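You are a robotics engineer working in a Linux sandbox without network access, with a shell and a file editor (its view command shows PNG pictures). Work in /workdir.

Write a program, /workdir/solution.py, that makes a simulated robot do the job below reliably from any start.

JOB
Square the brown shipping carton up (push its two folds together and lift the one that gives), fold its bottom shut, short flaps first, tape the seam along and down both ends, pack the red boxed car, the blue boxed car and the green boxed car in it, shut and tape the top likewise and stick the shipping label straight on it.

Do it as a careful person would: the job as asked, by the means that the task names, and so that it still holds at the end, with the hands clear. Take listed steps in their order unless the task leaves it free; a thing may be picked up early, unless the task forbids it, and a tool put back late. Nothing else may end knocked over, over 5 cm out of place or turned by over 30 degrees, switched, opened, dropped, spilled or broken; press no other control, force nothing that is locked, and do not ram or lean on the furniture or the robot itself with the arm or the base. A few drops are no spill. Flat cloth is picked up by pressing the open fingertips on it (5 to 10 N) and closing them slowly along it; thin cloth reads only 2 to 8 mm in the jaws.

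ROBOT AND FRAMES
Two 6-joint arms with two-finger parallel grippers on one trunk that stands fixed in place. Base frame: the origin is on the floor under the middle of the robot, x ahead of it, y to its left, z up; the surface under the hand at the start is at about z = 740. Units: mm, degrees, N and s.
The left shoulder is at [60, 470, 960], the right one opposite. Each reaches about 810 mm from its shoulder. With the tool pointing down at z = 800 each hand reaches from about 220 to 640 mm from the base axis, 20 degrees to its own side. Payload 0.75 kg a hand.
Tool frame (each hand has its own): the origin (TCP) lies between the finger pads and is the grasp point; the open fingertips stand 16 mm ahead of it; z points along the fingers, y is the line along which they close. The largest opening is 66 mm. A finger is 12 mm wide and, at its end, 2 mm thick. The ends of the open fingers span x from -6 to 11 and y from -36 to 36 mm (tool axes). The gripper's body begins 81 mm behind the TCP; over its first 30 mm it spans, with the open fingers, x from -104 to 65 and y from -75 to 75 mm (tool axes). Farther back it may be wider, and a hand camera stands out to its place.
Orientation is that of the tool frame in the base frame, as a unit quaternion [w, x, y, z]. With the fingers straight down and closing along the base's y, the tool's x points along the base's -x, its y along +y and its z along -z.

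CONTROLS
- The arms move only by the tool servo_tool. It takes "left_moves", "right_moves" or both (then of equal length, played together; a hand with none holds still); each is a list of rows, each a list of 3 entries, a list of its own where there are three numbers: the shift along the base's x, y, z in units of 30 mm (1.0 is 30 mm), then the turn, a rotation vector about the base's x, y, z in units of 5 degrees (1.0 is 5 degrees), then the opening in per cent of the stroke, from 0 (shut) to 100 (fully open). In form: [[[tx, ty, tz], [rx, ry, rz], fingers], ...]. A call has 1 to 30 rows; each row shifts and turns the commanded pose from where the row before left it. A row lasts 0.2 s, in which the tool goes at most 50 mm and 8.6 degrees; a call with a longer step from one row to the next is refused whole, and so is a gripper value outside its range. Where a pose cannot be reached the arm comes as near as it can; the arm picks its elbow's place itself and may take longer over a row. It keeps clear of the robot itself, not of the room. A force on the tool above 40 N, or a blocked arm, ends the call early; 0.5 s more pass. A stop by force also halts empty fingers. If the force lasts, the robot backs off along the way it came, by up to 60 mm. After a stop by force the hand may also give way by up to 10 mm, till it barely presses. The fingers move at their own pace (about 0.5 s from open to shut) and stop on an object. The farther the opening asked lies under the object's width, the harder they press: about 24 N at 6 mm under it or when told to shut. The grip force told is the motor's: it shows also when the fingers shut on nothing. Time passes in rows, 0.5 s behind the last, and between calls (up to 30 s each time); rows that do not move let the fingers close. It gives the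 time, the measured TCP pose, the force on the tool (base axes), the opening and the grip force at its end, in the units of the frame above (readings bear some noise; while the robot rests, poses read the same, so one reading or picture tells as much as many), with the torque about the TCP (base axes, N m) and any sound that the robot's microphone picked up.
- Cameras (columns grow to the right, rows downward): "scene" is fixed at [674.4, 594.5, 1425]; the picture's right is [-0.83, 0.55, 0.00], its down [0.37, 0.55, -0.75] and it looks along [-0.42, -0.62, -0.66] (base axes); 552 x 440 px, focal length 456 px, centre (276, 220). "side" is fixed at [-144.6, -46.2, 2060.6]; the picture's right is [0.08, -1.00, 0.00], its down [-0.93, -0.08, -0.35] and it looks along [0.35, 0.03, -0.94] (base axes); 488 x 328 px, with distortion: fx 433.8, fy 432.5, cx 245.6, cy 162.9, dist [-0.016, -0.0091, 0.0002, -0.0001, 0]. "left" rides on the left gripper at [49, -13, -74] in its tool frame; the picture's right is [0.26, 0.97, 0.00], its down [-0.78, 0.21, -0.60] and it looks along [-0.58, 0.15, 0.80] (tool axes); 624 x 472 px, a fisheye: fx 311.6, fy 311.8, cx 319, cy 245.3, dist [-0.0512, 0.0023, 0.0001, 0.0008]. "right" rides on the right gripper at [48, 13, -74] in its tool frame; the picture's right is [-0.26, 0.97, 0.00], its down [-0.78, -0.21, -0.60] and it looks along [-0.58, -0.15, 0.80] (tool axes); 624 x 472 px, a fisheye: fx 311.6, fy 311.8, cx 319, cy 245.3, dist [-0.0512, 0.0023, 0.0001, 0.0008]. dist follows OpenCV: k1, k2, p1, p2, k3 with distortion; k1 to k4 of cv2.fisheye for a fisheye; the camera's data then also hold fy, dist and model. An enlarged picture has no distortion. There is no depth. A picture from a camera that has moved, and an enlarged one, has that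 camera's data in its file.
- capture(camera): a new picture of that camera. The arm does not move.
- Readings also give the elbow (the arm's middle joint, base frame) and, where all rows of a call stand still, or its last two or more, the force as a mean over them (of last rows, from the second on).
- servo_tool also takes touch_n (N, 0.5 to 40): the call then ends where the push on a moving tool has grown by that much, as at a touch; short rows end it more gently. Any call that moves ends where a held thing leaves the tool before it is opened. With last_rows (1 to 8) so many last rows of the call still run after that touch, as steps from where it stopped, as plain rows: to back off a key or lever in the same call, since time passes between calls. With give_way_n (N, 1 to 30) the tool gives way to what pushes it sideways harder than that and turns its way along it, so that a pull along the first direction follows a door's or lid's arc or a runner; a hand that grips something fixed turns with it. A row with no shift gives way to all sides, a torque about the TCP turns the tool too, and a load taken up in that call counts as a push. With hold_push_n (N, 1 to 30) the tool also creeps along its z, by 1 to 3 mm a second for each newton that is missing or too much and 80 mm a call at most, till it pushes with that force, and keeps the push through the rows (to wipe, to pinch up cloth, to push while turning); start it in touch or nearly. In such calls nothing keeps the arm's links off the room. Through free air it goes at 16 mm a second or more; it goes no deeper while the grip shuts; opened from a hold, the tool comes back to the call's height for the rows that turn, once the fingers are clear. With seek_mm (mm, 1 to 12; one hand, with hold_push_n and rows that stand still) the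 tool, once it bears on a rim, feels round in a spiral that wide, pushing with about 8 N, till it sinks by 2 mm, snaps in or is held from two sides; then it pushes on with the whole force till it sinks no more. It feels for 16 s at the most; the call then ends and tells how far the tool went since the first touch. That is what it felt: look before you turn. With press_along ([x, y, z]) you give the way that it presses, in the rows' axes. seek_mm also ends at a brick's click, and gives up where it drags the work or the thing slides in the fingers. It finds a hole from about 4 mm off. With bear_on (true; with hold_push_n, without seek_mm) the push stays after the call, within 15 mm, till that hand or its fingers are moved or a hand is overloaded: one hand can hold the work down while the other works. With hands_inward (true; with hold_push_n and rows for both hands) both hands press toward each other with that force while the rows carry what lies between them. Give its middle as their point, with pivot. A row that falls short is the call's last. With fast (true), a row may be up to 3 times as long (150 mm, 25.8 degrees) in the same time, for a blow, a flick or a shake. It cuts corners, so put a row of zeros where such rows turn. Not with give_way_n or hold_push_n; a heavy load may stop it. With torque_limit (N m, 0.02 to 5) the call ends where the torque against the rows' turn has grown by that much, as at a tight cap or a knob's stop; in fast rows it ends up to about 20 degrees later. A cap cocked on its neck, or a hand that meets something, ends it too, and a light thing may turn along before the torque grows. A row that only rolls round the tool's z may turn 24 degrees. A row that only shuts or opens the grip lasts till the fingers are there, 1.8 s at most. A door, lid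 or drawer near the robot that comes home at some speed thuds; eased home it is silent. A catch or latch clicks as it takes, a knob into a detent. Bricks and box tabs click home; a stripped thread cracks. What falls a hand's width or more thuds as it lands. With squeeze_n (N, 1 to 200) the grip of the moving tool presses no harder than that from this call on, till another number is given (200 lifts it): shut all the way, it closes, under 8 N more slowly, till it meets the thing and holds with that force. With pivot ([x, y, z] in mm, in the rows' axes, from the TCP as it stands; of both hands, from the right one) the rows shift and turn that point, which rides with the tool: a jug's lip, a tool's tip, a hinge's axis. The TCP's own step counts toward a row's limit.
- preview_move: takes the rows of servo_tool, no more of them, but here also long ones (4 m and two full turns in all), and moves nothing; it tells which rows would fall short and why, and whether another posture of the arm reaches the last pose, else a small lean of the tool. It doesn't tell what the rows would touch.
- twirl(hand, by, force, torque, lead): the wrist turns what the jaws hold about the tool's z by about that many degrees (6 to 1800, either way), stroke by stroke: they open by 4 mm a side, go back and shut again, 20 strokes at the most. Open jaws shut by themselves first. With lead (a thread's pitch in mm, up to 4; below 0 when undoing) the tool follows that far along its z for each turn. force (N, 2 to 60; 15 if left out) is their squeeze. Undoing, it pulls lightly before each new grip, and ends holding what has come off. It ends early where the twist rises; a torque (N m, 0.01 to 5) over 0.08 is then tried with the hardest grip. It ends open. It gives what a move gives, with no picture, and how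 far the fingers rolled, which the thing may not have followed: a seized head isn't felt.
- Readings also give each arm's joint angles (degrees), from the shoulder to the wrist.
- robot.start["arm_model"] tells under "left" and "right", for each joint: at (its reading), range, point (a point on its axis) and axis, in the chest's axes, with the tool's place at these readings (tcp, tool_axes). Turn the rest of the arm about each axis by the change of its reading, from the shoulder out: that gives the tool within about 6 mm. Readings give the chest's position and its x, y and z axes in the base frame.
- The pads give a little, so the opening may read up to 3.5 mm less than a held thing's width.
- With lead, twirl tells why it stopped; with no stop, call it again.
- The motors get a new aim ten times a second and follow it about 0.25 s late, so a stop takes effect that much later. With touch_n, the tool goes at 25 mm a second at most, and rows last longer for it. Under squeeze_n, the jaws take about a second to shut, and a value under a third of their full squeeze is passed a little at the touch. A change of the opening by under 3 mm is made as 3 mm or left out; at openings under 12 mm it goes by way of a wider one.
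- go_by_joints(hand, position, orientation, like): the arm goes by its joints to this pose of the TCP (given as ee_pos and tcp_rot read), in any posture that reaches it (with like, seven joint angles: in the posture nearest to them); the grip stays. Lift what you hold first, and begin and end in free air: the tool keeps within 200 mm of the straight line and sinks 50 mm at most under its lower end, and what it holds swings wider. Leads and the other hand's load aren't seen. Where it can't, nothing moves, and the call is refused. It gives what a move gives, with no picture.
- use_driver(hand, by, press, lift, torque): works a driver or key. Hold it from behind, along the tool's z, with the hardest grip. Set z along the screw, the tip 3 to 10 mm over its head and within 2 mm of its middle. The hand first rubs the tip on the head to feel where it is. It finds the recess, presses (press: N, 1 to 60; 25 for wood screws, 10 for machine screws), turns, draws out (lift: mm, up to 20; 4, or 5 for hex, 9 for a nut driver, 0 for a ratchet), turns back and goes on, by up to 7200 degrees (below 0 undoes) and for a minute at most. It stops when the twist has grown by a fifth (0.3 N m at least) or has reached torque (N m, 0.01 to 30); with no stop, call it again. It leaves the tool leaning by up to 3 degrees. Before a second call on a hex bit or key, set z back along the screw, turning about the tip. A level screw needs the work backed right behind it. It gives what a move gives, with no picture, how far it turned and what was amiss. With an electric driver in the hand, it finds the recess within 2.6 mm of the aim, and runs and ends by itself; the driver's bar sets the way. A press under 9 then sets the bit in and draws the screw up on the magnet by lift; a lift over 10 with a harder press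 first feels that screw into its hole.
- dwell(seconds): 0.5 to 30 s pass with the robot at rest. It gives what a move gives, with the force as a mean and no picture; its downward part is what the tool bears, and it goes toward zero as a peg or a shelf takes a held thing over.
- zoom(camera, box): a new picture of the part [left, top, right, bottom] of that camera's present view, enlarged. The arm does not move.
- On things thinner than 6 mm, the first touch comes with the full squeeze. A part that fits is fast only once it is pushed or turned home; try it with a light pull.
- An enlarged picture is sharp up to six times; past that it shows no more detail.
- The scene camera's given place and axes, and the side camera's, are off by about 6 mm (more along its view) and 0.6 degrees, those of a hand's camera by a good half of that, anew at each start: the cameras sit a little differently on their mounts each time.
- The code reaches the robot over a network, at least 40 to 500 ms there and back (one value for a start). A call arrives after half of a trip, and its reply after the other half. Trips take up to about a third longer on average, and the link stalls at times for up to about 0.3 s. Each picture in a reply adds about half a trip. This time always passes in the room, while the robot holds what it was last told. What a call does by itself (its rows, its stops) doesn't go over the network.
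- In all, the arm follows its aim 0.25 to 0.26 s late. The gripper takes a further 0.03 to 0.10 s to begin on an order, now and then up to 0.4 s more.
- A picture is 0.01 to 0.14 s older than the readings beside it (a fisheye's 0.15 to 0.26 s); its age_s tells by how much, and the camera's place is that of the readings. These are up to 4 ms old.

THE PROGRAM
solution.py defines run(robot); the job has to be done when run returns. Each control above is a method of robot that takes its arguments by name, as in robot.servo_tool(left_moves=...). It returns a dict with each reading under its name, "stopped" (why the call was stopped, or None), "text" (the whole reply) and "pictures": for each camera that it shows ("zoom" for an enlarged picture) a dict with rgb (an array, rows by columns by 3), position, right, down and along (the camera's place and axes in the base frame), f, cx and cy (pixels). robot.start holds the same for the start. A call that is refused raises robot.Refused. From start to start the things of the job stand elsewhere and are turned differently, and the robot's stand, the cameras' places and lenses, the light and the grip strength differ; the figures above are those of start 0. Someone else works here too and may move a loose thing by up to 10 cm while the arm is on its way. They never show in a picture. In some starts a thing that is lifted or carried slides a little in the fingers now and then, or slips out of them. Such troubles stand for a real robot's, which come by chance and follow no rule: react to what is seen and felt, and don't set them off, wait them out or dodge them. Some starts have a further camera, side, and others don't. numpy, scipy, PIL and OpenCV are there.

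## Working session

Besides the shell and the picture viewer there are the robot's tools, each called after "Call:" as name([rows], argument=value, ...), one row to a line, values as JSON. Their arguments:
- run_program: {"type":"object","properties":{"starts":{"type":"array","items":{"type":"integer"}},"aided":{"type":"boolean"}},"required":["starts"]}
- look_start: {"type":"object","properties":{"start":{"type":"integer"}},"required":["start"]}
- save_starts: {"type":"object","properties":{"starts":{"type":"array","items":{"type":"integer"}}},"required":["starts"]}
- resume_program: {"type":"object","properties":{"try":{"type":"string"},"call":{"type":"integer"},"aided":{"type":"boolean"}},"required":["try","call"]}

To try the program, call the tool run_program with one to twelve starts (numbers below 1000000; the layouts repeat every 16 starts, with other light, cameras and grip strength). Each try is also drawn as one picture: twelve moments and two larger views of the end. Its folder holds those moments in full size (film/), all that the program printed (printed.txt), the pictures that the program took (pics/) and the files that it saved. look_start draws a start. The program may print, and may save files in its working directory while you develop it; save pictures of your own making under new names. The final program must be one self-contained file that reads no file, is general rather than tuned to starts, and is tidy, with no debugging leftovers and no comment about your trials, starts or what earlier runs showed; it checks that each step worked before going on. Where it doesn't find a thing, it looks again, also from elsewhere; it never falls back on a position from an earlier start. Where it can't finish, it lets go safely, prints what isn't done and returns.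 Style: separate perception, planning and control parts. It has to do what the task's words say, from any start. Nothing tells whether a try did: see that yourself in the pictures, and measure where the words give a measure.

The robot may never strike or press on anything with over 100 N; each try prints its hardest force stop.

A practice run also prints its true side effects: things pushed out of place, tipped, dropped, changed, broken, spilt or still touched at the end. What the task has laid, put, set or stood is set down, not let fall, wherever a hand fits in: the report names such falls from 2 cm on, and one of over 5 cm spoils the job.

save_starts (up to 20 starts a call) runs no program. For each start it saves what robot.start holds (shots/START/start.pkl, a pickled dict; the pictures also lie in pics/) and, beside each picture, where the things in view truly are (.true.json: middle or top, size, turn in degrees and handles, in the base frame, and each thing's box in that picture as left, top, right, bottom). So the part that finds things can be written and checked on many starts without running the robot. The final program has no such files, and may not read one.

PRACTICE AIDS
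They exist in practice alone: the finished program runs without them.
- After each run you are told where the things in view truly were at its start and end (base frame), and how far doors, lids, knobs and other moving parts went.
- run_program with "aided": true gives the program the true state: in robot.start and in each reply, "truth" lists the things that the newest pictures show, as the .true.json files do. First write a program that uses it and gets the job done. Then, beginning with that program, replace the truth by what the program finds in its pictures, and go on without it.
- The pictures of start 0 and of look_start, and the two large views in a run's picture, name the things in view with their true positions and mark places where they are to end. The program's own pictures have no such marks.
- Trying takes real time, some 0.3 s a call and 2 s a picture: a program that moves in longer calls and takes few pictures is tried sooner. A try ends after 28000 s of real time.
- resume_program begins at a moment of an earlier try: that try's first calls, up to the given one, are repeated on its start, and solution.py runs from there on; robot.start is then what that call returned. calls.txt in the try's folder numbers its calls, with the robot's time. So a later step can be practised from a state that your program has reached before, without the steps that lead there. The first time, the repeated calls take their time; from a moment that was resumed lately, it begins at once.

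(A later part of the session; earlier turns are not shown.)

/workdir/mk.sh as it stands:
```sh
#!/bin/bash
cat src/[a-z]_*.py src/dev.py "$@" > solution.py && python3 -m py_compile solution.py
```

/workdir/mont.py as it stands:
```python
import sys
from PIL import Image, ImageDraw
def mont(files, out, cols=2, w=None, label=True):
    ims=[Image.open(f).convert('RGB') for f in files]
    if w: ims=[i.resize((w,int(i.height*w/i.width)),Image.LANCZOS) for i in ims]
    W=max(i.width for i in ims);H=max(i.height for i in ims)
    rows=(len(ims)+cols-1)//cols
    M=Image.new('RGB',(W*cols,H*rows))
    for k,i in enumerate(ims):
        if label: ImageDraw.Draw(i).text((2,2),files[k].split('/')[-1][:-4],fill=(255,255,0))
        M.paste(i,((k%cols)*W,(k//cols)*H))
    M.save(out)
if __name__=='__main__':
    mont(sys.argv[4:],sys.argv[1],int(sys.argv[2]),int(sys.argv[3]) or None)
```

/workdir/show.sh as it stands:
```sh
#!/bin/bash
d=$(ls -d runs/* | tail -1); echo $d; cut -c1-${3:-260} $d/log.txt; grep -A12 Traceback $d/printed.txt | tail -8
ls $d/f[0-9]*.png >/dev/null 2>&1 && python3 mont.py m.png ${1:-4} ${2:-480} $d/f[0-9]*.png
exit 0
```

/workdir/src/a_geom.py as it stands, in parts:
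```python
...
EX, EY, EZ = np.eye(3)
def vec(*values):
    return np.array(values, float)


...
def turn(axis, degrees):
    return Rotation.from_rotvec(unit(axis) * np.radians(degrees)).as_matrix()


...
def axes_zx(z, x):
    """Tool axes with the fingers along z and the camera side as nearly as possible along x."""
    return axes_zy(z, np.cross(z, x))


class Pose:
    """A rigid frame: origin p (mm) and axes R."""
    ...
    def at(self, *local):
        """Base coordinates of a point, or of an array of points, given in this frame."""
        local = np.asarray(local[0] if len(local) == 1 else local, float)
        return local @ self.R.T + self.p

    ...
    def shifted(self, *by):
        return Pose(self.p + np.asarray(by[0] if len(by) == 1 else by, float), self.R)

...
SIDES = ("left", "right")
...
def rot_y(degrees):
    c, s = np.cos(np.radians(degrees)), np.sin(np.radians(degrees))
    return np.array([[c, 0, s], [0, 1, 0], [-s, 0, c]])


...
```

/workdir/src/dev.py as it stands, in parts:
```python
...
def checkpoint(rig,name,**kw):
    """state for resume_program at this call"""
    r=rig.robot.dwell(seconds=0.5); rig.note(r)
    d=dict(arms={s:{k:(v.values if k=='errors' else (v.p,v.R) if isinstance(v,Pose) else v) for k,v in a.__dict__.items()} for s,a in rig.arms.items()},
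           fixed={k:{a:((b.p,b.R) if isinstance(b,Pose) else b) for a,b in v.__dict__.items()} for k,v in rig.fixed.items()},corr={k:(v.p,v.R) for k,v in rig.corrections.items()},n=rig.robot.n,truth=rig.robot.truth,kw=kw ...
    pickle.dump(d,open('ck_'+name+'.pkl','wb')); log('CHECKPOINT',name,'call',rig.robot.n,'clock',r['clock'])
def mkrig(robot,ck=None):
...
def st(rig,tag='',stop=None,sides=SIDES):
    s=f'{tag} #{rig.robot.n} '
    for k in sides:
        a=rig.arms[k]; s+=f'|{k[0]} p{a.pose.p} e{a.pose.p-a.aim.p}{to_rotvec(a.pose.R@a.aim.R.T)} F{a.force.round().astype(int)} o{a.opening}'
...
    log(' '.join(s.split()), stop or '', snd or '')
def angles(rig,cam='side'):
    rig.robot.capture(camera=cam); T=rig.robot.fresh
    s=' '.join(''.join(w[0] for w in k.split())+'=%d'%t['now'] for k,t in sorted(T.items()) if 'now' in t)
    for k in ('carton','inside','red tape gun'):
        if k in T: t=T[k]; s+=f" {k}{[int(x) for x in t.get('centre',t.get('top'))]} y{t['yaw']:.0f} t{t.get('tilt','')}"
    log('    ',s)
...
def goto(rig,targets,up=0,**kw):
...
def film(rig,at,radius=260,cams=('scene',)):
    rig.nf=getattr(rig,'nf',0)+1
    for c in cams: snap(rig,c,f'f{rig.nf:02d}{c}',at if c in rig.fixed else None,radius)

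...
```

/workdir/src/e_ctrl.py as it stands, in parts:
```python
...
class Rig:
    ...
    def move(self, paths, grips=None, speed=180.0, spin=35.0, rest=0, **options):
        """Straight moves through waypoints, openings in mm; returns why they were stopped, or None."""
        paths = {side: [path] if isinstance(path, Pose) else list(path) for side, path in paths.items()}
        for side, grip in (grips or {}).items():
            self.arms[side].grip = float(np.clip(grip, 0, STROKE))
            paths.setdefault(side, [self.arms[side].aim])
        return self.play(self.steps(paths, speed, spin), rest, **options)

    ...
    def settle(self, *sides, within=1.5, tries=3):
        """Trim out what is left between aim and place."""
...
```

```bash
cd /workdir; cat > exp/e5.py <<'E'
def run(robot):
    rig=mkrig(robot,'013_start4/ck_cal'); C=Pose(*rig.kw['C']); u,v=C.x,C.y
    RL=axes_zx(turn(v,-48)@-EZ,-u); RR=axes_zx(turn(v,4)@-EZ,-v)
    L=lambda uu,z: tip_pose(C.at(uu,0,z),RL,(9,0,17))
    R=lambda uu,z,R=RR: tip_pose(C.at(uu,0,z),R)
    rig.right.grip=0
    goto(rig,{'left':L(-112,0),'right':R(254,0)},120)
    s=rig.move({'left':L(-112,14),'right':R(254,14)},rest=1);st(rig,'above',s); rig.settle(*SIDES); st(rig,'above',s)
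    s=rig.move({'left':L(-112,-4),'right':R(254,1.5)},speed=30,rest=1); st(rig,'down',s)
    s=rig.move({'right':R(228,1.5)},speed=30,rest=1); st(rig,'in',s); angles(rig)
    film(rig,C.at(70,0,40),cams=('left','right'))
    def arc(a): 
        p=vec(96,0,3)+rot_y(-a)@vec(145,0,-3); dz=min(25,a*.8+5); return R(p[0]-3-dz*.45-max(0,10-a/4),p[2]-dz)
    for a in (8,15,25,45,65,80,90):
        s=rig.move({'right':arc(a)},speed=50,rest=1); st(rig,a,s,['right']); angles(rig)
        if a in(25,65,90): film(rig,C.at(70,0,40))
    checkpoint(rig,'sq',C=(C.p,C.R))
    s=rig.move({'right':rig.right.aim.shifted(u*60+EZ*30)},speed=50,rest=1); angles(rig); rig.robot.dwell(seconds=3); angles(rig); film(rig,C.at(70,0,40))
E
./mk.sh exp/e5.py; sed -i "s/('carton','inside','red tape gun')/kinds/;s/def angles(rig,cam='side')/def angles(rig,cam='side',kinds=('carton',))/" src/dev.py; ./mk.sh exp/e5.py
```

```text
(no output)
```

Call:
resume_program(try="013_start4", call=48, aided=true)

```text
start 4: the program ran to its end; ended at 159 s after 33 calls; force stops 3, the hardest at 40 N; side effects: none; picture: runs/014_start4/film.png
truly, at the start (base frame, mm): brown shipping carton middle [396.0, 104.0, 742.0], turned -105.0 degrees; red boxed car middle [308.0, 383.0, 761.0], turned -74.0 degrees; brown shipping carton inside top [351.0, 116.0, 816.0], turned -105.0 degrees; blue boxed car middle [395.0, 399.0, 761.0], turned -92.0 degrees; green boxed car middle [531.0, 328.0, 761.0], turned -60.0 degrees; shipping label middle [584.0, -281.0, 815.0], turned -66.0 degrees; brown shipping carton back bottom flap middle [271.0, -12.0, 751.0], turned to 0.0 degrees (shut 90.0, open 0.0); brown shipping carton back wall middle [358.0, -36.0, 751.0], turned to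 178.0 degrees (shut 90.0, open 0.0); brown shipping carton front bottom flap middle [309.0, 127.0, 742.0], turned to 0.0 degrees (shut 90.0, open 0.0); brown shipping carton back top flap middle [445.0, -60.0, 751.0], turned to 0.0 degrees (shut 90.0, open 0.0); brown shipping carton left bottom flap middle [321.0, 153.0, 748.0], turned to 0.0 degrees (shut 90.0, open 0.0); brown shipping carton left wall middle [404.0, 130.0, 748.0], turned to 2.0 degrees (shut 90.0, open 0.0); brown shipping carton front top flap middle [483.0, 80.0, 742.0], turned to 0.0 degrees (shut 90.0, open 0.0); brown shipping carton left top flap middle [487.0, 107.0, 748.0], turned to 0.0 degrees (shut 90.0, open 0.0); red tape gun middle [405.0, -314.0, 769.0], turned -72.0 degrees; label feeder middle [608.0, -270.0, 777.0], turned -66.0 degrees
truly, at the end (base frame, mm): brown shipping carton middle [458.0, 185.0, 742.0], turned -95.0 degrees; red boxed car middle [308.0, 383.0, 761.0], turned -74.0 degrees; brown shipping carton inside top [411.0, 189.0, 816.0], turned -95.0 degrees; blue boxed car middle [395.0, 423.0, 761.0], turned -87.0 degrees; green boxed car middle [559.0, 364.0, 761.0], turned -62.0 degrees; shipping label middle [584.0, -281.0, 815.0], turned -66.0 degrees; brown shipping carton left wall middle [460.0, 212.0, 748.0], turned to 2.0 degrees (shut 90.0, open 0.0); brown shipping carton left top flap middle [546.0, 204.0, 748.0], turned to 0.1 degrees (shut 90.0, open 0.0); brown shipping carton left bottom flap middle [374.0, 220.0, 748.0], turned to 0.1 degrees (shut 90.0, open 0.0); brown shipping carton front top flap middle [547.0, 177.0, 742.0], turned to 0.0 degrees (shut 90.0, open 0.0); brown shipping carton front bottom flap middle [368.0, 193.0,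 742.0], turned to -0.0 degrees (shut 90.0, open 0.0); brown shipping carton back wall middle [444.0, 40.0, 751.0], turned to 178.0 degrees (shut 90.0, open 0.0); brown shipping carton right bottom flap middle [356.0, 21.0, 744.0], turned to 0.0 degrees (shut 90.0, open 0.0); brown shipping carton back bottom flap middle [355.0, 49.0, 751.0], turned to 0.3 degrees (shut 90.0, open 0.0); brown shipping carton back top flap middle [534.0, 32.0, 750.0], turned to 0.3 degrees (shut 90.0, open 0.0); red tape gun middle [405.0, -314.0, 769.0], turned -72.0 degrees
truly, parts that move: brown shipping carton back bottom flap turns from 90 (shut) to 0 (open) degrees: 0 at the start, 0 to 0.3 on the way, 0.3 at the end; brown shipping carton back wall turns from 90 (shut) to 0 (open) degrees: 178 at the start, 178 to 178 on the way, 178 at the end; brown shipping carton front bottom flap turns from 90 (shut) to 0 (open) degrees: 0 at the start, 0 to 0.1 on the way, -0 at the end; brown shipping carton back top flap turns from 90 (shut) to 0 (open) degrees: 0 at the start, 0 to 0.3 on the way, 0.3 at the end; brown shipping carton left bottom flap turns from 90 (shut) to 0 (open) degrees: 0 at the start, 0 to 0.1 on the way, 0.1 at the end; brown shipping carton left wall turns from 90 (shut) to 0 (open) degrees: 2 at the start, 2 to 2 on the way, 2 at the end; brown shipping carton front top flap turns from 90 (shut) to 0 (open) degrees: 0 at the start, 0 to 0 on the way, 0 at the end; brown shipping carton left top flap turns from 90 (shut) to 0 (open) degrees: 0 at the start, 0 to 0.1 on the way, 0.1 at the end
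```

```bash
cd /workdir; ./show.sh 6 330
```

```text
runs/014_start4
goto left [  14.7   27.3  101.9   56.4   65.  -121.7]
goto right [ 50.8  18.6 102.2  -0.   53.8  67. ]
above #50 |l p[427.1 215.9 772.9] e[ 1.1 -0.6 0.8][0. 0. 0.] F[-6 3 4] o66.1|r p[ 325.4 -143.7 773.7] e[-2.7 0.6 2.8][ 0. -0.2 0.1] F[2 1 3] o0.0  
above #53 |l p[425.9 216.3 771. ] e[-0.1 -0.2 -1. ][-0.1 -0.4 -0.1] F[2 0 1] o66.1|r p[ 329. -143.9 770.4] e[ 0.8 0.4 -0.6][0. 0.2 0.2] F[-1 -1 -8] o0.0  
down #54 |l p[425.9 216. 759.8] e[-0. -0.6 5.8][-0.7 -0. -0.2] F[-11 6 15] o66.1|r p[ 330. -143.7 758.5] e[1.8 0.5 0.1][-0.1 0.2 0.3] F[-5 -7 7] o0.0  
in #55 |l p[430.4 221.4 760.1] e[4.5 4.9 6.1][-0.9 0.2 1. ] F[2 2 0] o66.1|r p[ 336.6 -133.8 759.1] e[0. 0. 0.][0. 0. 0.] F[0 0 1] o0.0 stopped in row 6 (right hand): the force on the tool passed its limit at 40 N (the readings are from after the stop); the co
     bbf=0 btf=0 bw=178 fbf=0 ftf=0 lbf=0 ltf=0 lw=2 carton[402, 114, 742] y-105 t0
8 #59 |r p[ 343.7 -126.4 764.6] e[ 7.4 -11.2 -1.1][-0.9 0.2 -0.8] F[ 0 -7 -8] o0.0  ['stops so far: 1, the hardest at 40 N']
     bbf=0 btf=0 bw=178 fbf=0 ftf=0 lbf=0 ltf=0 lw=2 rbf=0 rw=2 carton[405, 118, 743] y-104 t1
15 #61 |r p[ 345.4 -123.9 776.5] e[ 8.1 -12.5 -1.1][-1. 0.2 -0.7] F[ -2 -10 -8] o0.0  ['stops so far: 1, the hardest at 40 N']
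     bbf=0 btf=0 bw=178 fbf=0 ftf=0 lbf=0 ltf=0 lw=2 rbf=0 rw=2 carton[407, 119, 747] y-104 t3
25 #63 |r p[ 350.3 -118.9 792.3] e[ 10.5 -16.4 -1.3][-1.2 0.2 -0.7] F[ -2 -12 -7] o0.0  ['stops so far: 1, the hardest at 40 N']
     bbf=0 btf=0 bw=178 fbf=0 ftf=0 lbf=0 ltf=0 lw=2 rbf=0 rw=2 carton[410, 123, 751] y-104 t5
45 #66 |r p[ 366.3 -104. 835.3] e[ 19.9 -24.9 -0.1][-1.9 -0.1 -1.5] F[ -3 -19 -4] o0.0  ['stops so far: 1, the hardest at 40 N']
     bbf=0 btf=0 bw=178 fbf=0 ftf=0 lbf=0 ltf=0 lw=2 rbf=0 rw=2 carton[418, 134, 764] y-102 t13
65 #68 |r p[393.8 -80.8 870.2] e[0. 0. 0.][0. 0. 0.] F[-1 -2 0] o0.0 stopped in row 7 (right hand): the force on the tool passed its limit at 40 N (the readings are from after the stop); the commanded pose is now the measured one ['stops so far: 2, the hardest
     bbf=0 btf=0 bw=178 fbf=0 ftf=0 lbf=0 ltf=0 lw=2 rbf=0 rw=2 carton[434, 153, 773] y-100 t19
80 #71 |r p[419.8 -47.5 888.7] e[ 52.8 -42.1 11.4][-1.4 -1.7 -4.3] F[-10 -36 8] o0.0  ['stops so far: 2, the hardest at 40 N']
     bbf=0 btf=0 bw=178 fbf=0 ftf=0 lbf=0 ltf=0 lw=2 rbf=0 rw=2 carton[449, 181, 779] y-97 t22
90 #73 |r p[436.1 -39.2 884.3] e[0. 0. 0.][0. 0. 0.] F[15 16 0] o0.0 stopped in row 4 (right hand): the force on the tool passed its limit at 40 N (the readings are from after the stop); the commanded pose is now the measured one ['stops so far: 3, the hardest
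     bbf=0 btf=0 bw=178 fbf=0 ftf=0 lbf=0 ltf=0 lw=2 rbf=0 rw=2 carton[459, 194, 777] y-95 t21
CHECKPOINT sq call 76 clock 151.5
     bbf=0 btf=0 bw=178 fbf=0 ftf=0 lbf=0 ltf=0 lw=2 rbf=0 rw=2 carton[458, 185, 742] y-95 t0
     bbf=0 btf=0 bw=178 fbf=0 ftf=0 lbf=0 ltf=0 lw=2 rbf=0 rw=2 carton[458, 185, 742] y-95 t0
```

View /workdir/m.png

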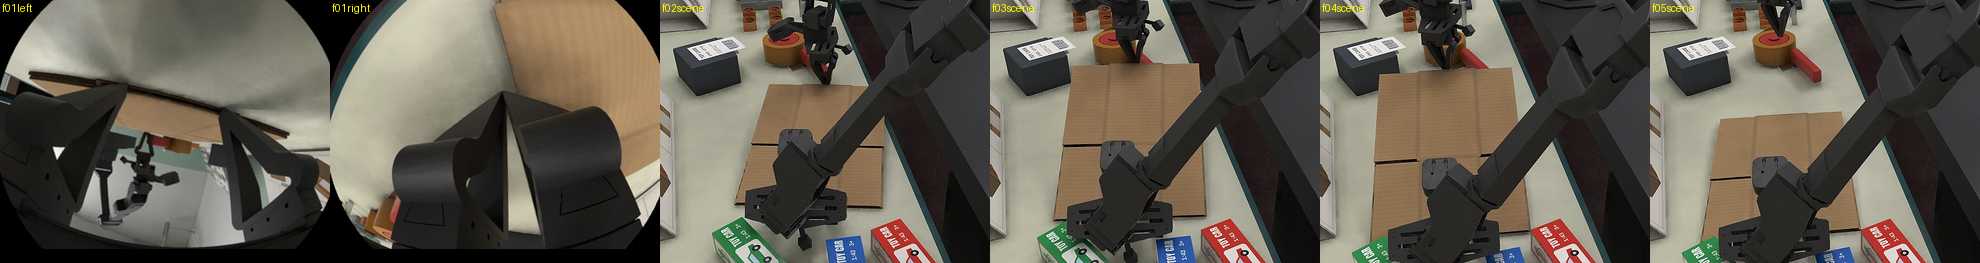

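```bash
cd /workdir && ls && wc -l src/*.py && cat src/e_ctrl.py
```

```text
__pycache__
cal1.py
cal2.py
cal3.py
exp
fr.py
fr2.py
fr3.py
m.png
mk.sh
mont.py
pics
runs
shots
show.sh
solution.py
src
start0
tl.py
  220 src/a_geom.py
   65 src/b_cam.py
  194 src/c_perc.py
   46 src/d_plan.py
   82 src/dev.py
  187 src/e_ctrl.py
   37 src/f_job.py
  831 total


# ---------------------------------------------------------------- control

ROW_SECONDS = 0.2
STROKE = 66.0


class Trouble(Exception):
    """A step did not come off."""


class Arm:
    """One arm: where it truly is (pose), where it is meant to be (aim) and what it was told (sent).

    Its joints sag under gravity and stick within a dead band, so orders lead the aim by both."""

    GIVE = vec(0.13, 0.143, 0.167, 0.58, 0.58, 0.58)
    STICK = vec(0.14, 0.28, 0.26, 0.15, 0.15, 0.15)
    STICK_UNDER_LOAD = vec(0, 0.06, 0.03, 0.1, 0.1, 0.1)

    def __init__(self, side):
        self.side = side
        self.errors = ArmErrors(side)
        self.sent = None
        self.load = None
        self.grip = STROKE

    def read(self, reply):
        key = self.side + "_"
        self.reading = Pose(reply[key + "ee_pos"], from_quat(reply[key + "tcp_rot"]))
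        self.joints = np.array(reply[key + "joint angles"], float)[[0, 1, 3, 4, 5, 6]]
        self.force = np.array(reply.get(key + "mean force", reply[key + "ft_force"]), float)
        self.opening = float(reply[key + "opening"])
        if self.sent is None:
            self.give_in()

    @property
    def pose(self):
        return self.errors.tool(self.joints) @ arm_chain(self.side, self.joints)[2].inv() @ self.reading

    def give_in(self):
        """Take the present place as the aim, as the robot does after a stop."""
        self.sent, self.aim, self.posture = self.reading, self.pose, self.joints
        self.lean, self.trim = np.zeros(6), np.zeros(6)

    def recalibrate(self, errors):
        self.errors, self.aim = errors, errors.tool(self.posture)

    def order(self, aim):
        """Take on a new aim; returns the pose to ask for."""
        joints = self.errors.joints(aim, self.posture)
        if joints is None:
            raise Trouble(f"the {self.side} arm cannot reach {aim.p.round()}")
        self.lean = np.clip(self.lean + (joints - self.posture) / 0.1, -1, 1)
        self.aim, self.posture = aim, joints
        torques = gravity_torques(self.side, joints, self.load)
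        lead = self.lean * (self.STICK + self.STICK_UNDER_LOAD * np.abs(torques)) - self.GIVE * torques
        return arm_chain(self.side, joints + lead + self.trim)[2]

    def correct(self):
        """Lead each joint further toward its aim by what it now falls short."""
        miss = np.clip(self.posture - self.errors.joints(self.pose, self.posture), -2, 2)
        astray = np.abs(miss) > 0.08
        self.trim = self.trim + np.where(astray & (self.lean * np.sign(miss) > 0.5), miss, 0)
        self.lean = np.where(astray, np.sign(miss), self.lean)


class Rig:
    """The robot's controls, in terms of true poses."""

    def __init__(self, robot):
        self.robot = robot
        self.arms = {side: Arm(side) for side in SIDES}
        self.left, self.right = self.arms["left"], self.arms["right"]
        self.fixed = {name: View(picture) for name, picture in robot.start["pictures"].items()
                      if name not in SIDES}
        self.corrections = {name: Pose() for name in self.fixed}
        self.note(robot.start)

    def note(self, reply):
        self.reply = reply
        for arm in self.arms.values():
            arm.read(reply)
        return reply

    def steps(self, paths, speed, spin):
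        """One aim per row for each hand, through its waypoints, the hands keeping step."""
        aims = {side: [self.arms[side].aim] for side in paths}
        for leg in range(max(len(path) for path in paths.values())):
            ends = {side: path[min(leg, len(path) - 1)] for side, path in paths.items()}
            gaps = [aims[side][-1].gap(end) for side, end in ends.items()]
            count = max(1, int(np.ceil(max(max(mm / speed, deg / spin) for mm, deg in gaps) / ROW_SECONDS)))
            for side, end in ends.items():
                start = aims[side][-1]
                aims[side] += [start.toward(end, (k + 1) / count) for k in range(count)]
        return {side: poses[1:] for side, poses in aims.items()}

    def move(self, paths, grips=None, speed=180.0, spin=35.0, rest=0, **options):
        """Straight moves through waypoints, openings in mm; returns why they were stopped, or None."""
        paths = {side: [path] if isinstance(path, Pose) else list(path) for side, path in paths.items()}
        for side, grip in (grips or {}).items():
            self.arms[side].grip = float(np.clip(grip, 0, STROKE))
            paths.setdefault(side, [self.arms[side].aim])
        return self.play(self.steps(paths, speed, spin), rest, **options)

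    def play(self, aims, rest=0, **options):
        """Send one row for each aim."""
        aims = {side: poses + poses[-1:] * rest for side, poses in aims.items()}
        for first in range(0, len(next(iter(aims.values()))), 30):
            rows = {}
            for side, poses in aims.items():
                arm, rows[side + "_moves"] = self.arms[side], []
                for aim in poses[first:first + 30]:
                    order = arm.order(aim)
                    shift, spun = order.p - arm.sent.p, to_rotvec(order.R @ arm.sent.R.T)
                    shift *= min(1.0, 49.0 / max(np.linalg.norm(shift), 1e-9))
                    spun *= min(1.0, 8.5 / max(np.linalg.norm(spun), 1e-9))
                    arm.sent = moved_camera(arm.sent, np.append(shift, spun))
                    rows[side + "_moves"].append([np.round(shift / 30, 6).tolist(), np.round(spun / 5, 6).tolist(),
                                                  arm.grip / STROKE * 100])
            stopped = self.note(self.robot.servo_tool(**rows, **options))["stopped"]
            if stopped:
                for side in aims:
                    self.arms[side].give_in()
                return stopped
        return None

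    def settle(self, *sides, within=1.5, tries=3):
        """Trim out what is left between aim and place."""
        for _ in range(tries):
            astray = [arm for arm in map(self.arms.get, sides) if max(arm.aim.gap(arm.pose)) > within]
            if not astray:
                return
            for arm in astray:
                arm.correct()
            self.play({arm.side: [arm.aim] for arm in astray}, rest=1)

    def travel(self, routes, speed=200.0, spin=34.0, rest=0):
        """Moves by the joints through lists of postures."""
        aims = {}
        for side, route in routes.items():
            arm, aims[side] = self.arms[side], []
            arm.trim = np.zeros(6)
            route = [arm.posture] + list(np.reshape(route, (-1, 6)))
            for a, b in zip(route, route[1:]):
                probes = [arm.errors.tool(q) for q in np.linspace(a, b, 9)]
                mm, deg = 8 * np.max([p.gap(q) for p, q in zip(probes, probes[1:])], axis=0)
                count = int(max(mm / speed, deg / spin, np.abs(b - a).max() / (1.3 * spin)) / ROW_SECONDS) + 1
                aims[side] += [arm.errors.tool(q) for q in np.linspace(a, b, count + 1)[1:]]
        rows = max(len(poses) for poses in aims.values())
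        return self.play({side: poses + poses[-1:] * (rows - len(poses)) for side, poses in aims.items()}, rest)

    def swing(self, side, joints):
        """Go to a posture by the joints."""
        arm, pose = self.arms[side], arm_chain(side, joints)[2]
        stopped = self.note(self.robot.go_by_joints(
            hand=side, position=pose.p.tolist(), orientation=to_quat(pose.R),
            like=np.insert(joints, 2, 0.0).tolist()))["stopped"]
        arm.give_in()
        if not stopped:
            arm.sent, arm.aim, arm.posture = pose, arm.errors.tool(joints), joints
        return stopped

    def place(self, camera, view):
        """Give a view its true camera pose."""
        if camera in self.arms:
            arm = self.arms[camera]
            view.mount = arm.reading.inv() @ view.pose
            lens = hand_camera(camera)
            view.pose = arm.pose @ lens @ arm.errors.mount @ lens.inv() @ view.mount
        else:
            view.pose = self.corrections[camera] @ view.pose
        return view

    def look(self, camera):
        return self.place(camera, View(self.robot.capture(camera=camera)["pictures"][camera]))

    def look_closer(self, camera, point, radius):
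        """An enlarged picture from a fixed camera of a ball about a point; None if it is out of view."""
        whole = self.fixed[camera]
        half = whole.f[0] * radius / np.linalg.norm(point - whole.pose.p)
        centre = whole.pixels(point)
        box = np.append(np.maximum(centre - half, 0), np.minimum(centre + half, whole.size))
        if min(box[2:] - box[:2]) < 20:
            return None
        return self.place(camera, View(self.robot.zoom(camera=camera, box=box.round().tolist())["pictures"]["zoom"]))
```

```bash
cd /workdir && cat src/dev.py && cat exp/e5.py && cat mk.sh show.sh
```

```text
# ---------------------------------------------------------------- dev helpers
import pickle, time, sys
from PIL import Image
np.set_printoptions(precision=1, suppress=True, linewidth=200)
_log=None
def log(*a):
    global _log
    if _log is None: _log=open('log.txt','w')
    print(*a,file=_log,flush=True)
def save_view(v, name, **extra):
    Image.fromarray(v.rgb).save(name + '.png')
    d=dict(p=v.pose.p,R=v.pose.R,f=v.f,c=v.c,fisheye=v.fisheye,dist=v.dist); d.update(extra)
    pickle.dump(d, open(name + '.pkl', 'wb'))
def load_view(name):
    name=name[:-4] if name.endswith(('.png','.pkl')) else name
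    d=pickle.load(open(name+'.pkl','rb'))
    v=View.__new__(View); v.rgb=np.array(Image.open(name+'.png').convert('RGB'))
    v.pose=Pose(d['p'],d['R']); v.f=d['f']; v.c=d['c']; v.fisheye=d['fisheye']; v.dist=d['dist']; v.size=vec(v.rgb.shape[1],v.rgb.shape[0]); v.extra=d
    return v
def short(n): return n.replace('brown shipping ','').replace('carton ','')
class Spy:
    """counts calls, keeps truth"""
    def __init__(s,robot): s._r=robot; s.start=robot.start; s.Refused=robot.Refused; s.n=0; s.truth={}; s.fresh={}; s.take(robot.start)
    def take(s,r):
        if 'truth' in r: s.fresh={short(t['name']):t for t in r['truth']}; s.truth.update(s.fresh)
    def __getattr__(s,k):
        f=getattr(s._r,k)
        def g(**kw):
            r=f(**kw); s.n+=1; s.take(r); return r
        return g
def snap(rig, cam, name, at=None, radius=200):
    v=rig.look(cam) if at is None else rig.look_closer(cam,np.asarray(at,float),radius)
    save_view(v,name,arms={s:(a.pose.p,a.pose.R,a.joints,a.opening,a.force) for s,a in rig.arms.items()},truth=dict(rig.robot.truth),cam=cam)
    return v
def checkpoint(rig,name,**kw):
    """state for resume_program at this call"""
    r=rig.robot.dwell(seconds=0.5); rig.note(r)
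    d=dict(arms={s:{k:(v.values if k=='errors' else (v.p,v.R) if isinstance(v,Pose) else v) for k,v in a.__dict__.items()} for s,a in rig.arms.items()},
           fixed={k:{a:((b.p,b.R) if isinstance(b,Pose) else b) for a,b in v.__dict__.items()} for k,v in rig.fixed.items()},corr={k:(v.p,v.R) for k,v in rig.corrections.items()},n=rig.robot.n,truth=rig.robot.truth,kw=kw)
    pickle.dump(d,open('ck_'+name+'.pkl','wb')); log('CHECKPOINT',name,'call',rig.robot.n,'clock',r['clock'])
def mkrig(robot,ck=None):
    robot=Spy(robot)
    if ck is None: return Rig(robot)
    d=pickle.load(open('/workdir/runs/'+ck+'.pkl','rb')); robot.n=d['n']; robot.truth={**d['truth'],**robot.truth}
    robot.start=dict(robot.start); robot.start.setdefault('pictures',{})
    rig=Rig(robot); P=lambda v: Pose(*v) if isinstance(v,tuple) else v
    for s,a in d['arms'].items(): rig.arms[s].__dict__.update({k:(ArmErrors(s,v) if k=='errors' else P(v)) for k,v in a.items()})
    rig.fixed={}
    for k,v in d['fixed'].items(): w=View.__new__(View); w.__dict__={a:P(b) for a,b in v.items()}; rig.fixed[k]=w
    rig.corrections={k:Pose(*v) for k,v in d['corr'].items()}; rig.kw=d['kw']; rig.note(robot.start)
    return rig
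def st(rig,tag='',stop=None,sides=SIDES):
    s=f'{tag} #{rig.robot.n} '
    for k in sides:
        a=rig.arms[k]; s+=f'|{k[0]} p{a.pose.p} e{a.pose.p-a.aim.p}{to_rotvec(a.pose.R@a.aim.R.T)} F{a.force.round().astype(int)} o{a.opening}'
    snd=[l for l in rig.reply['text'].split('\n') if not l.startswith(('left_','right_','clock','chest','left joints allow','right joints allow','stopped'))]
    log(' '.join(s.split()), stop or '', snd or '')
def angles(rig,cam='side',kinds=('carton',)):
    rig.robot.capture(camera=cam); T=rig.robot.fresh
    s=' '.join(''.join(w[0] for w in k.split())+'=%d'%t['now'] for k,t in sorted(T.items()) if 'now' in t)
    for k in kinds:
        if k in T: t=T[k]; s+=f" {k}{[int(x) for x in t.get('centre',t.get('top'))]} y{t['yaw']:.0f} t{t.get('tilt','')}"
    log('    ',s)
def tip_pose(point,R,tip=(3,0,17)): return Pose(np.asarray(point,float)-R@vec(*tip),R)
def goto(rig,targets,up=0,**kw):
    routes={}
    for s,P in targets.items():
        a=rig.arms[s]; sols=[q for q in a.errors.solutions(P.shifted(0,0,up)) if joint_margin(q)>0]
        if not sols: raise Trouble(f'unreachable {s} {P.p} {a.errors.solutions(P.shifted(0,0,up))}')
        routes[s]=min(sols,key=lambda q:np.abs(q-a.posture)[3:].sum()); log('goto',s,routes[s])
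    for s in list(routes):
        if routes[s][4]*rig.arms[s].posture[4]<0: log('swing',s); rig.swing(s,routes[s])
    r=rig.travel(routes,**kw)
    if r: log('STOP',r)
def film(rig,at,radius=260,cams=('scene',)):
    rig.nf=getattr(rig,'nf',0)+1
    for c in cams: snap(rig,c,f'f{rig.nf:02d}{c}',at if c in rig.fixed else None,radius)

def zoomh(rig,cam,name,box):
    v=rig.place(cam,View(rig.robot.zoom(camera=cam,box=[float(b) for b in box])['pictures']['zoom']))
    save_view(v,name,arms={s:(a.pose.p,a.pose.R,a.joints,a.opening,a.force) for s,a in rig.arms.items()},truth=dict(rig.robot.truth),cam=cam); return v
def run(robot):
    rig=mkrig(robot,'013_start4/ck_cal'); C=Pose(*rig.kw['C']); u,v=C.x,C.y
    RL=axes_zx(turn(v,-48)@-EZ,-u); RR=axes_zx(turn(v,4)@-EZ,-v)
    L=lambda uu,z: tip_pose(C.at(uu,0,z),RL,(9,0,17))
    R=lambda uu,z,R=RR: tip_pose(C.at(uu,0,z),R)
    rig.right.grip=0
    goto(rig,{'left':L(-112,0),'right':R(254,0)},120)
    s=rig.move({'left':L(-112,14),'right':R(254,14)},rest=1);st(rig,'above',s); rig.settle(*SIDES); st(rig,'above',s)
    s=rig.move({'left':L(-112,-4),'right':R(254,1.5)},speed=30,rest=1); st(rig,'down',s)
    s=rig.move({'right':R(228,1.5)},speed=30,rest=1); st(rig,'in',s); angles(rig)
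    film(rig,C.at(70,0,40),cams=('left','right'))
    def arc(a): 
        p=vec(96,0,3)+rot_y(-a)@vec(145,0,-3); dz=min(25,a*.8+5); return R(p[0]-3-dz*.45-max(0,10-a/4),p[2]-dz)
    for a in (8,15,25,45,65,80,90):
        s=rig.move({'right':arc(a)},speed=50,rest=1); st(rig,a,s,['right']); angles(rig)
        if a in(25,65,90): film(rig,C.at(70,0,40))
    checkpoint(rig,'sq',C=(C.p,C.R))
    s=rig.move({'right':rig.right.aim.shifted(u*60+EZ*30)},speed=50,rest=1); angles(rig); rig.robot.dwell(seconds=3); angles(rig); film(rig,C.at(70,0,40))
#!/bin/bash
cat src/[a-z]_*.py src/dev.py "$@" > solution.py && python3 -m py_compile solution.py
#!/bin/bash
d=$(ls -d runs/* | tail -1); echo $d; cut -c1-${3:-260} $d/log.txt; grep -A12 Traceback $d/printed.txt | tail -8
ls $d/f[0-9]*.png >/dev/null 2>&1 && python3 mont.py m.png ${1:-4} ${2:-480} $d/f[0-9]*.png
exit 0
```

View /workdir/start0/pics/000_scene.png

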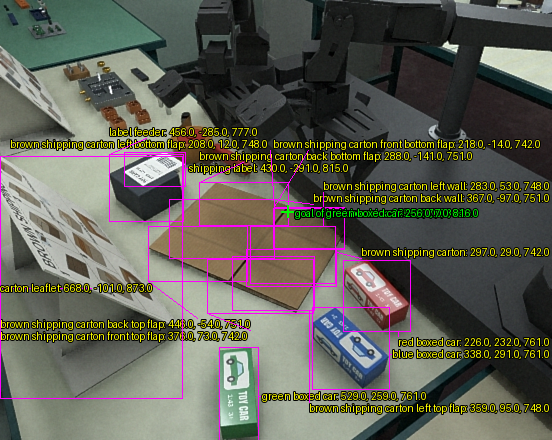

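```bash
cd /workdir && cat src/a_geom.py src/b_cam.py
```

```text
import numpy as np
import cv2
from scipy.spatial.transform import Rotation
from scipy.optimize import least_squares
from scipy import ndimage

# ---------------------------------------------------------------- geometry

EX, EY, EZ = np.eye(3)


def vec(*values):
    return np.array(values, float)


def unit(v):
    v = np.asarray(v, float)
    return v / np.linalg.norm(v)


def turn(axis, degrees):
    return Rotation.from_rotvec(unit(axis) * np.radians(degrees)).as_matrix()


def from_rotvec(degrees):
    return Rotation.from_rotvec(np.radians(degrees)).as_matrix()


def to_rotvec(R):
    return np.degrees(Rotation.from_matrix(R).as_rotvec())


def from_quat(q):
    return Rotation.from_quat([q[1], q[2], q[3], q[0]]).as_matrix()


def to_quat(R):
    x, y, z, w = Rotation.from_matrix(R).as_quat()
    return [float(w), float(x), float(y), float(z)]


def wrap(degrees, period=360.0):
    return (degrees + period / 2) % period - period / 2


def heading(degrees):
    a = np.radians(degrees)
    return vec(np.cos(a), np.sin(a), 0.0)


def yaw_of(v):
    return float(np.degrees(np.arctan2(v[1], v[0])))


def axes_zy(z, y):
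    """Tool axes with the fingers along z, closing as nearly as possible along y."""
    z = unit(z)
    x = unit(np.cross(y, z))
    return np.column_stack([x, np.cross(z, x), z])


def axes_zx(z, x):
    """Tool axes with the fingers along z and the camera side as nearly as possible along x."""
    return axes_zy(z, np.cross(z, x))


class Pose:
    """A rigid frame: origin p (mm) and axes R."""

    def __init__(self, p=(0, 0, 0), R=None):
        self.p = np.array(p, float)
        self.R = np.eye(3) if R is None else np.array(R, float)

    def __matmul__(self, other):
        return Pose(self.p + self.R @ other.p, self.R @ other.R)

    def inv(self):
        return Pose(-self.R.T @ self.p, self.R.T)

    def at(self, *local):
        """Base coordinates of a point, or of an array of points, given in this frame."""
        local = np.asarray(local[0] if len(local) == 1 else local, float)
        return local @ self.R.T + self.p

    def local(self, points):
        return (np.asarray(points, float) - self.p) @ self.R

    def shifted(self, *by):
        return Pose(self.p + np.asarray(by[0] if len(by) == 1 else by, float), self.R)

    def advanced(self, mm):
        return self.shifted(self.z * mm)

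    def turned(self, axis, degrees, about=None):
        about = self.p if about is None else np.asarray(about, float)
        R = turn(axis, degrees)
        return Pose(about + R @ (self.p - about), R @ self.R)

    def toward(self, other, share):
        return Pose(self.p + share * (other.p - self.p),
                    from_rotvec(share * to_rotvec(other.R @ self.R.T)) @ self.R)

    def gap(self, other):
        """Distance (mm) and angle (degrees) to another pose."""
        return (float(np.linalg.norm(other.p - self.p)),
                float(np.linalg.norm(to_rotvec(other.R @ self.R.T))))

    x = property(lambda self: self.R[:, 0])
    y = property(lambda self: self.R[:, 1])
    z = property(lambda self: self.R[:, 2])


# ---------------------------------------------------------------- arm kinematics

SIDES = ("left", "right")
SIDE = {"left": -1.0, "right": 1.0}
UPPER_ARM, UPPER_BEND, FOREARM, HAND = 305.9, 11.31, 300.0, 199.7
JOINT_LOW = vec(-175, -104, 2, -175, -105, -175)
JOINT_HIGH = vec(175, 70, 178, 175, 126, 175)


def shoulder(side):
    return vec(60, -470 * SIDE[side], 960)


def rot_y(degrees):
    c, s = np.cos(np.radians(degrees)), np.sin(np.radians(degrees))
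    return np.array([[c, 0, s], [0, 1, 0], [-s, 0, c]])


def rot_z(degrees):
    c, s = np.cos(np.radians(degrees)), np.sin(np.radians(degrees))
    return np.array([[c, -s, 0], [s, c, 0], [0, 0, 1]])


def arm_chain(side, q):
    """Elbow, wrist and tool pose for six joint angles."""
    s = SIDE[side]
    base = rot_z(s * q[0])
    elbow = shoulder(side) + base @ rot_y(q[1] + UPPER_BEND)[:, 2] * UPPER_ARM
    fore = base @ rot_y(q[1] + q[2])
    wrist = elbow + fore[:, 2] * FOREARM
    R = fore @ rot_z(s * q[3]) @ rot_y(q[4]) @ rot_z(s * q[5])
    return elbow, wrist, Pose(wrist + R[:, 2] * HAND, R)


def arm_solutions(side, pose):
    """Both wrist postures that give a tool pose, joint limits aside; none beyond the reach."""
    s = SIDE[side]
    w = pose.p - pose.z * HAND - shoulder(side)
    reach = np.linalg.norm(w)
    cos_bend = (reach ** 2 - UPPER_ARM ** 2 - FOREARM ** 2) / (2 * UPPER_ARM * FOREARM)
    if abs(cos_bend) >= 1:
        return []
    bend = np.arccos(cos_bend)
    lean = np.arctan2(np.hypot(w[0], w[1]), w[2]) - np.arctan2(
        FOREARM * np.sin(bend), UPPER_ARM + FOREARM * np.cos(bend))
    q0, q1, q2 = yaw_of(w), np.degrees(lean) - UPPER_BEND, np.degrees(bend) + UPPER_BEND
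    M = (rot_z(q0) @ rot_y(q1 + q2)).T @ pose.R
    q4 = np.degrees(np.arccos(np.clip(M[2, 2], -1, 1)))
    q3 = np.degrees(np.arctan2(M[1, 2], M[0, 2]))
    q5 = np.degrees(np.arctan2(M[2, 1], -M[2, 0]))
    return [vec(s * q0, q1, q2, s * q3, q4, s * q5),
            vec(s * q0, q1, q2, wrap(s * q3 + 180), -q4, wrap(s * q5 + 180))]


def gravity_torques(side, q, load=None):
    """What gravity puts on each joint (N m); a load is (kg, its centre in the tool's frame)."""
    elbow, wrist, tool = arm_chain(side, q)
    s, root = SIDE[side], shoulder(side)
    base = rot_z(s * q[0])
    fore = base @ rot_y(q[1] + q[2])
    axes = [s * EZ, base[:, 1], base[:, 1], s * fore[:, 2], fore @ rot_z(s * q[3])[:, 1], s * tool.z]
    pivots = [root, root, elbow, wrist, wrist, wrist]
    masses = [(0.8, root + 0.7 * (elbow - root), 1), (0.75, elbow + 0.6 * (wrist - elbow), 2),
              (0.75, tool.at(-8, 0, -115), 5)] + ([(load[0], tool.at(load[1]), 5)] if load else [])
    return np.array([sum(kg * 0.00981 * np.cross(EZ, centre - pivots[j]) @ axes[j]
                         for kg, centre, last in masses if last >= j) for j in range(6)])


def joint_margin(q):
    return float(min((q - JOINT_LOW).min(), (JOINT_HIGH - q).min()))


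def nearest_joints(side, pose, joints):
    solutions = arm_solutions(side, pose)
    if not solutions:
        return None
    return min(solutions, key=lambda q: np.abs(wrap(q - joints)).sum())


def nudge(values):
    """A small rigid motion from three shifts (mm) and three turns (degrees)."""
    return Pose(values[:3], from_rotvec(values[3:6]))


class ArmErrors:
    """How an arm truly differs from its readings: joint zeros, camera mount and foot."""

    SPREAD = vec(1.5, .5, .5, 2, 3, 2.5, 3, 3, 3, .35, .35, .35, 3, 3, 2, .25, .25)

    def __init__(self, side, values=None):
        self.side = side
        self.values = np.zeros(len(self.SPREAD)) if values is None else np.array(values)
        self.zeros = self.values[:6]
        self.mount = nudge(self.values[6:12])
        foot = Pose(shoulder(side))
        self.foot = foot @ nudge(np.append(self.values[12:], 0.0)) @ foot.inv()

    def tool(self, joints):
        """The true tool pose at these joint readings."""
        return self.foot @ arm_chain(self.side, joints + self.zeros)[2]

    def solutions(self, pose):
        """The joint readings at which the tool truly has this pose."""
        return [wrap(q - self.zeros) for q in arm_solutions(self.side, self.foot.inv() @ pose)]

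    def joints(self, pose, near):
        solutions = self.solutions(pose)
        return min(solutions, key=lambda q: np.abs(wrap(q - near)).sum()) if solutions else None


# ---------------------------------------------------------------- camera model

class View:
    """A picture with the model of the camera that took it."""

    def __init__(self, picture):
        self.rgb = np.ascontiguousarray(picture["rgb"])
        R = np.column_stack([picture["right"], picture["down"], picture["along"]])
        self.pose = Pose(picture["position"], Rotation.from_matrix(R).as_matrix())
        self.f = vec(picture["f"], picture.get("fy", picture["f"]))
        self.c = vec(picture["cx"], picture["cy"])
        self.fisheye = picture.get("model") == "fisheye"
        self.dist = np.array(picture.get("dist", np.zeros(5)), float)
        self.size = vec(self.rgb.shape[1], self.rgb.shape[0])

    def _fisheye_radius(self, angle):
        k, a2 = self.dist, angle * angle
        return angle * (1 + a2 * (k[0] + a2 * (k[1] + a2 * (k[2] + a2 * k[3]))))

    def _radial_gain(self, r2):
        return 1 + r2 * (self.dist[0] + r2 * self.dist[1])

    def pixels(self, points, pose=None):
        """Where points of the base frame show, as array indices (column, row)."""
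        q = (pose or self.pose).local(points)
        if self.fisheye:
            r = np.maximum(np.hypot(q[..., 0], q[..., 1]), 1e-9)
            xy = q[..., :2] * (self._fisheye_radius(np.arctan2(r, q[..., 2])) / r)[..., None]
        else:
            xy = q[..., :2] / np.maximum(q[..., 2:], 1e-3)
            xy = xy * self._radial_gain(np.minimum((xy ** 2).sum(-1, keepdims=True), 2.0))
        return xy * self.f + self.c - 0.5

    def rays(self, pixels, pose=None):
        """Unit directions, in the base frame, along which pixels look."""
        xy = (np.asarray(pixels, float) + 0.5 - self.c) / self.f
        if self.fisheye:
            r = np.maximum(np.linalg.norm(xy, axis=-1, keepdims=True), 1e-9)
            angle = r.copy()
            for _ in range(8):
                angle = angle + r - self._fisheye_radius(angle)
            d = np.concatenate([xy / r * np.sin(angle), np.cos(angle)], -1)
        else:
            ideal = xy
            for _ in range(5):
                ideal = xy / self._radial_gain((ideal ** 2).sum(-1, keepdims=True))
            d = np.concatenate([ideal, np.ones_like(xy[..., :1])], -1)
            d /= np.linalg.norm(d, axis=-1, keepdims=True)
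        return d @ (pose or self.pose).R.T

    def on_plane(self, pixels, height):
        d = self.rays(pixels)
        return self.pose.p + d * ((height - self.pose.p[2]) / d[..., 2:])

    def inside(self, pixels, margin=2):
        return np.all((pixels >= margin) & (pixels <= self.size - 1 - margin), axis=-1)


def hand_camera(side):
    """A hand camera's nominal pose in its tool's frame."""
    s = SIDE[side]
    R = np.column_stack([(-0.26 * s, 0.97, 0), (-0.78, -0.21 * s, -0.6), (-0.58, -0.15 * s, 0.8)])
    return Pose((48.5, 13 * s, -74), Rotation.from_matrix(R).as_matrix())
```

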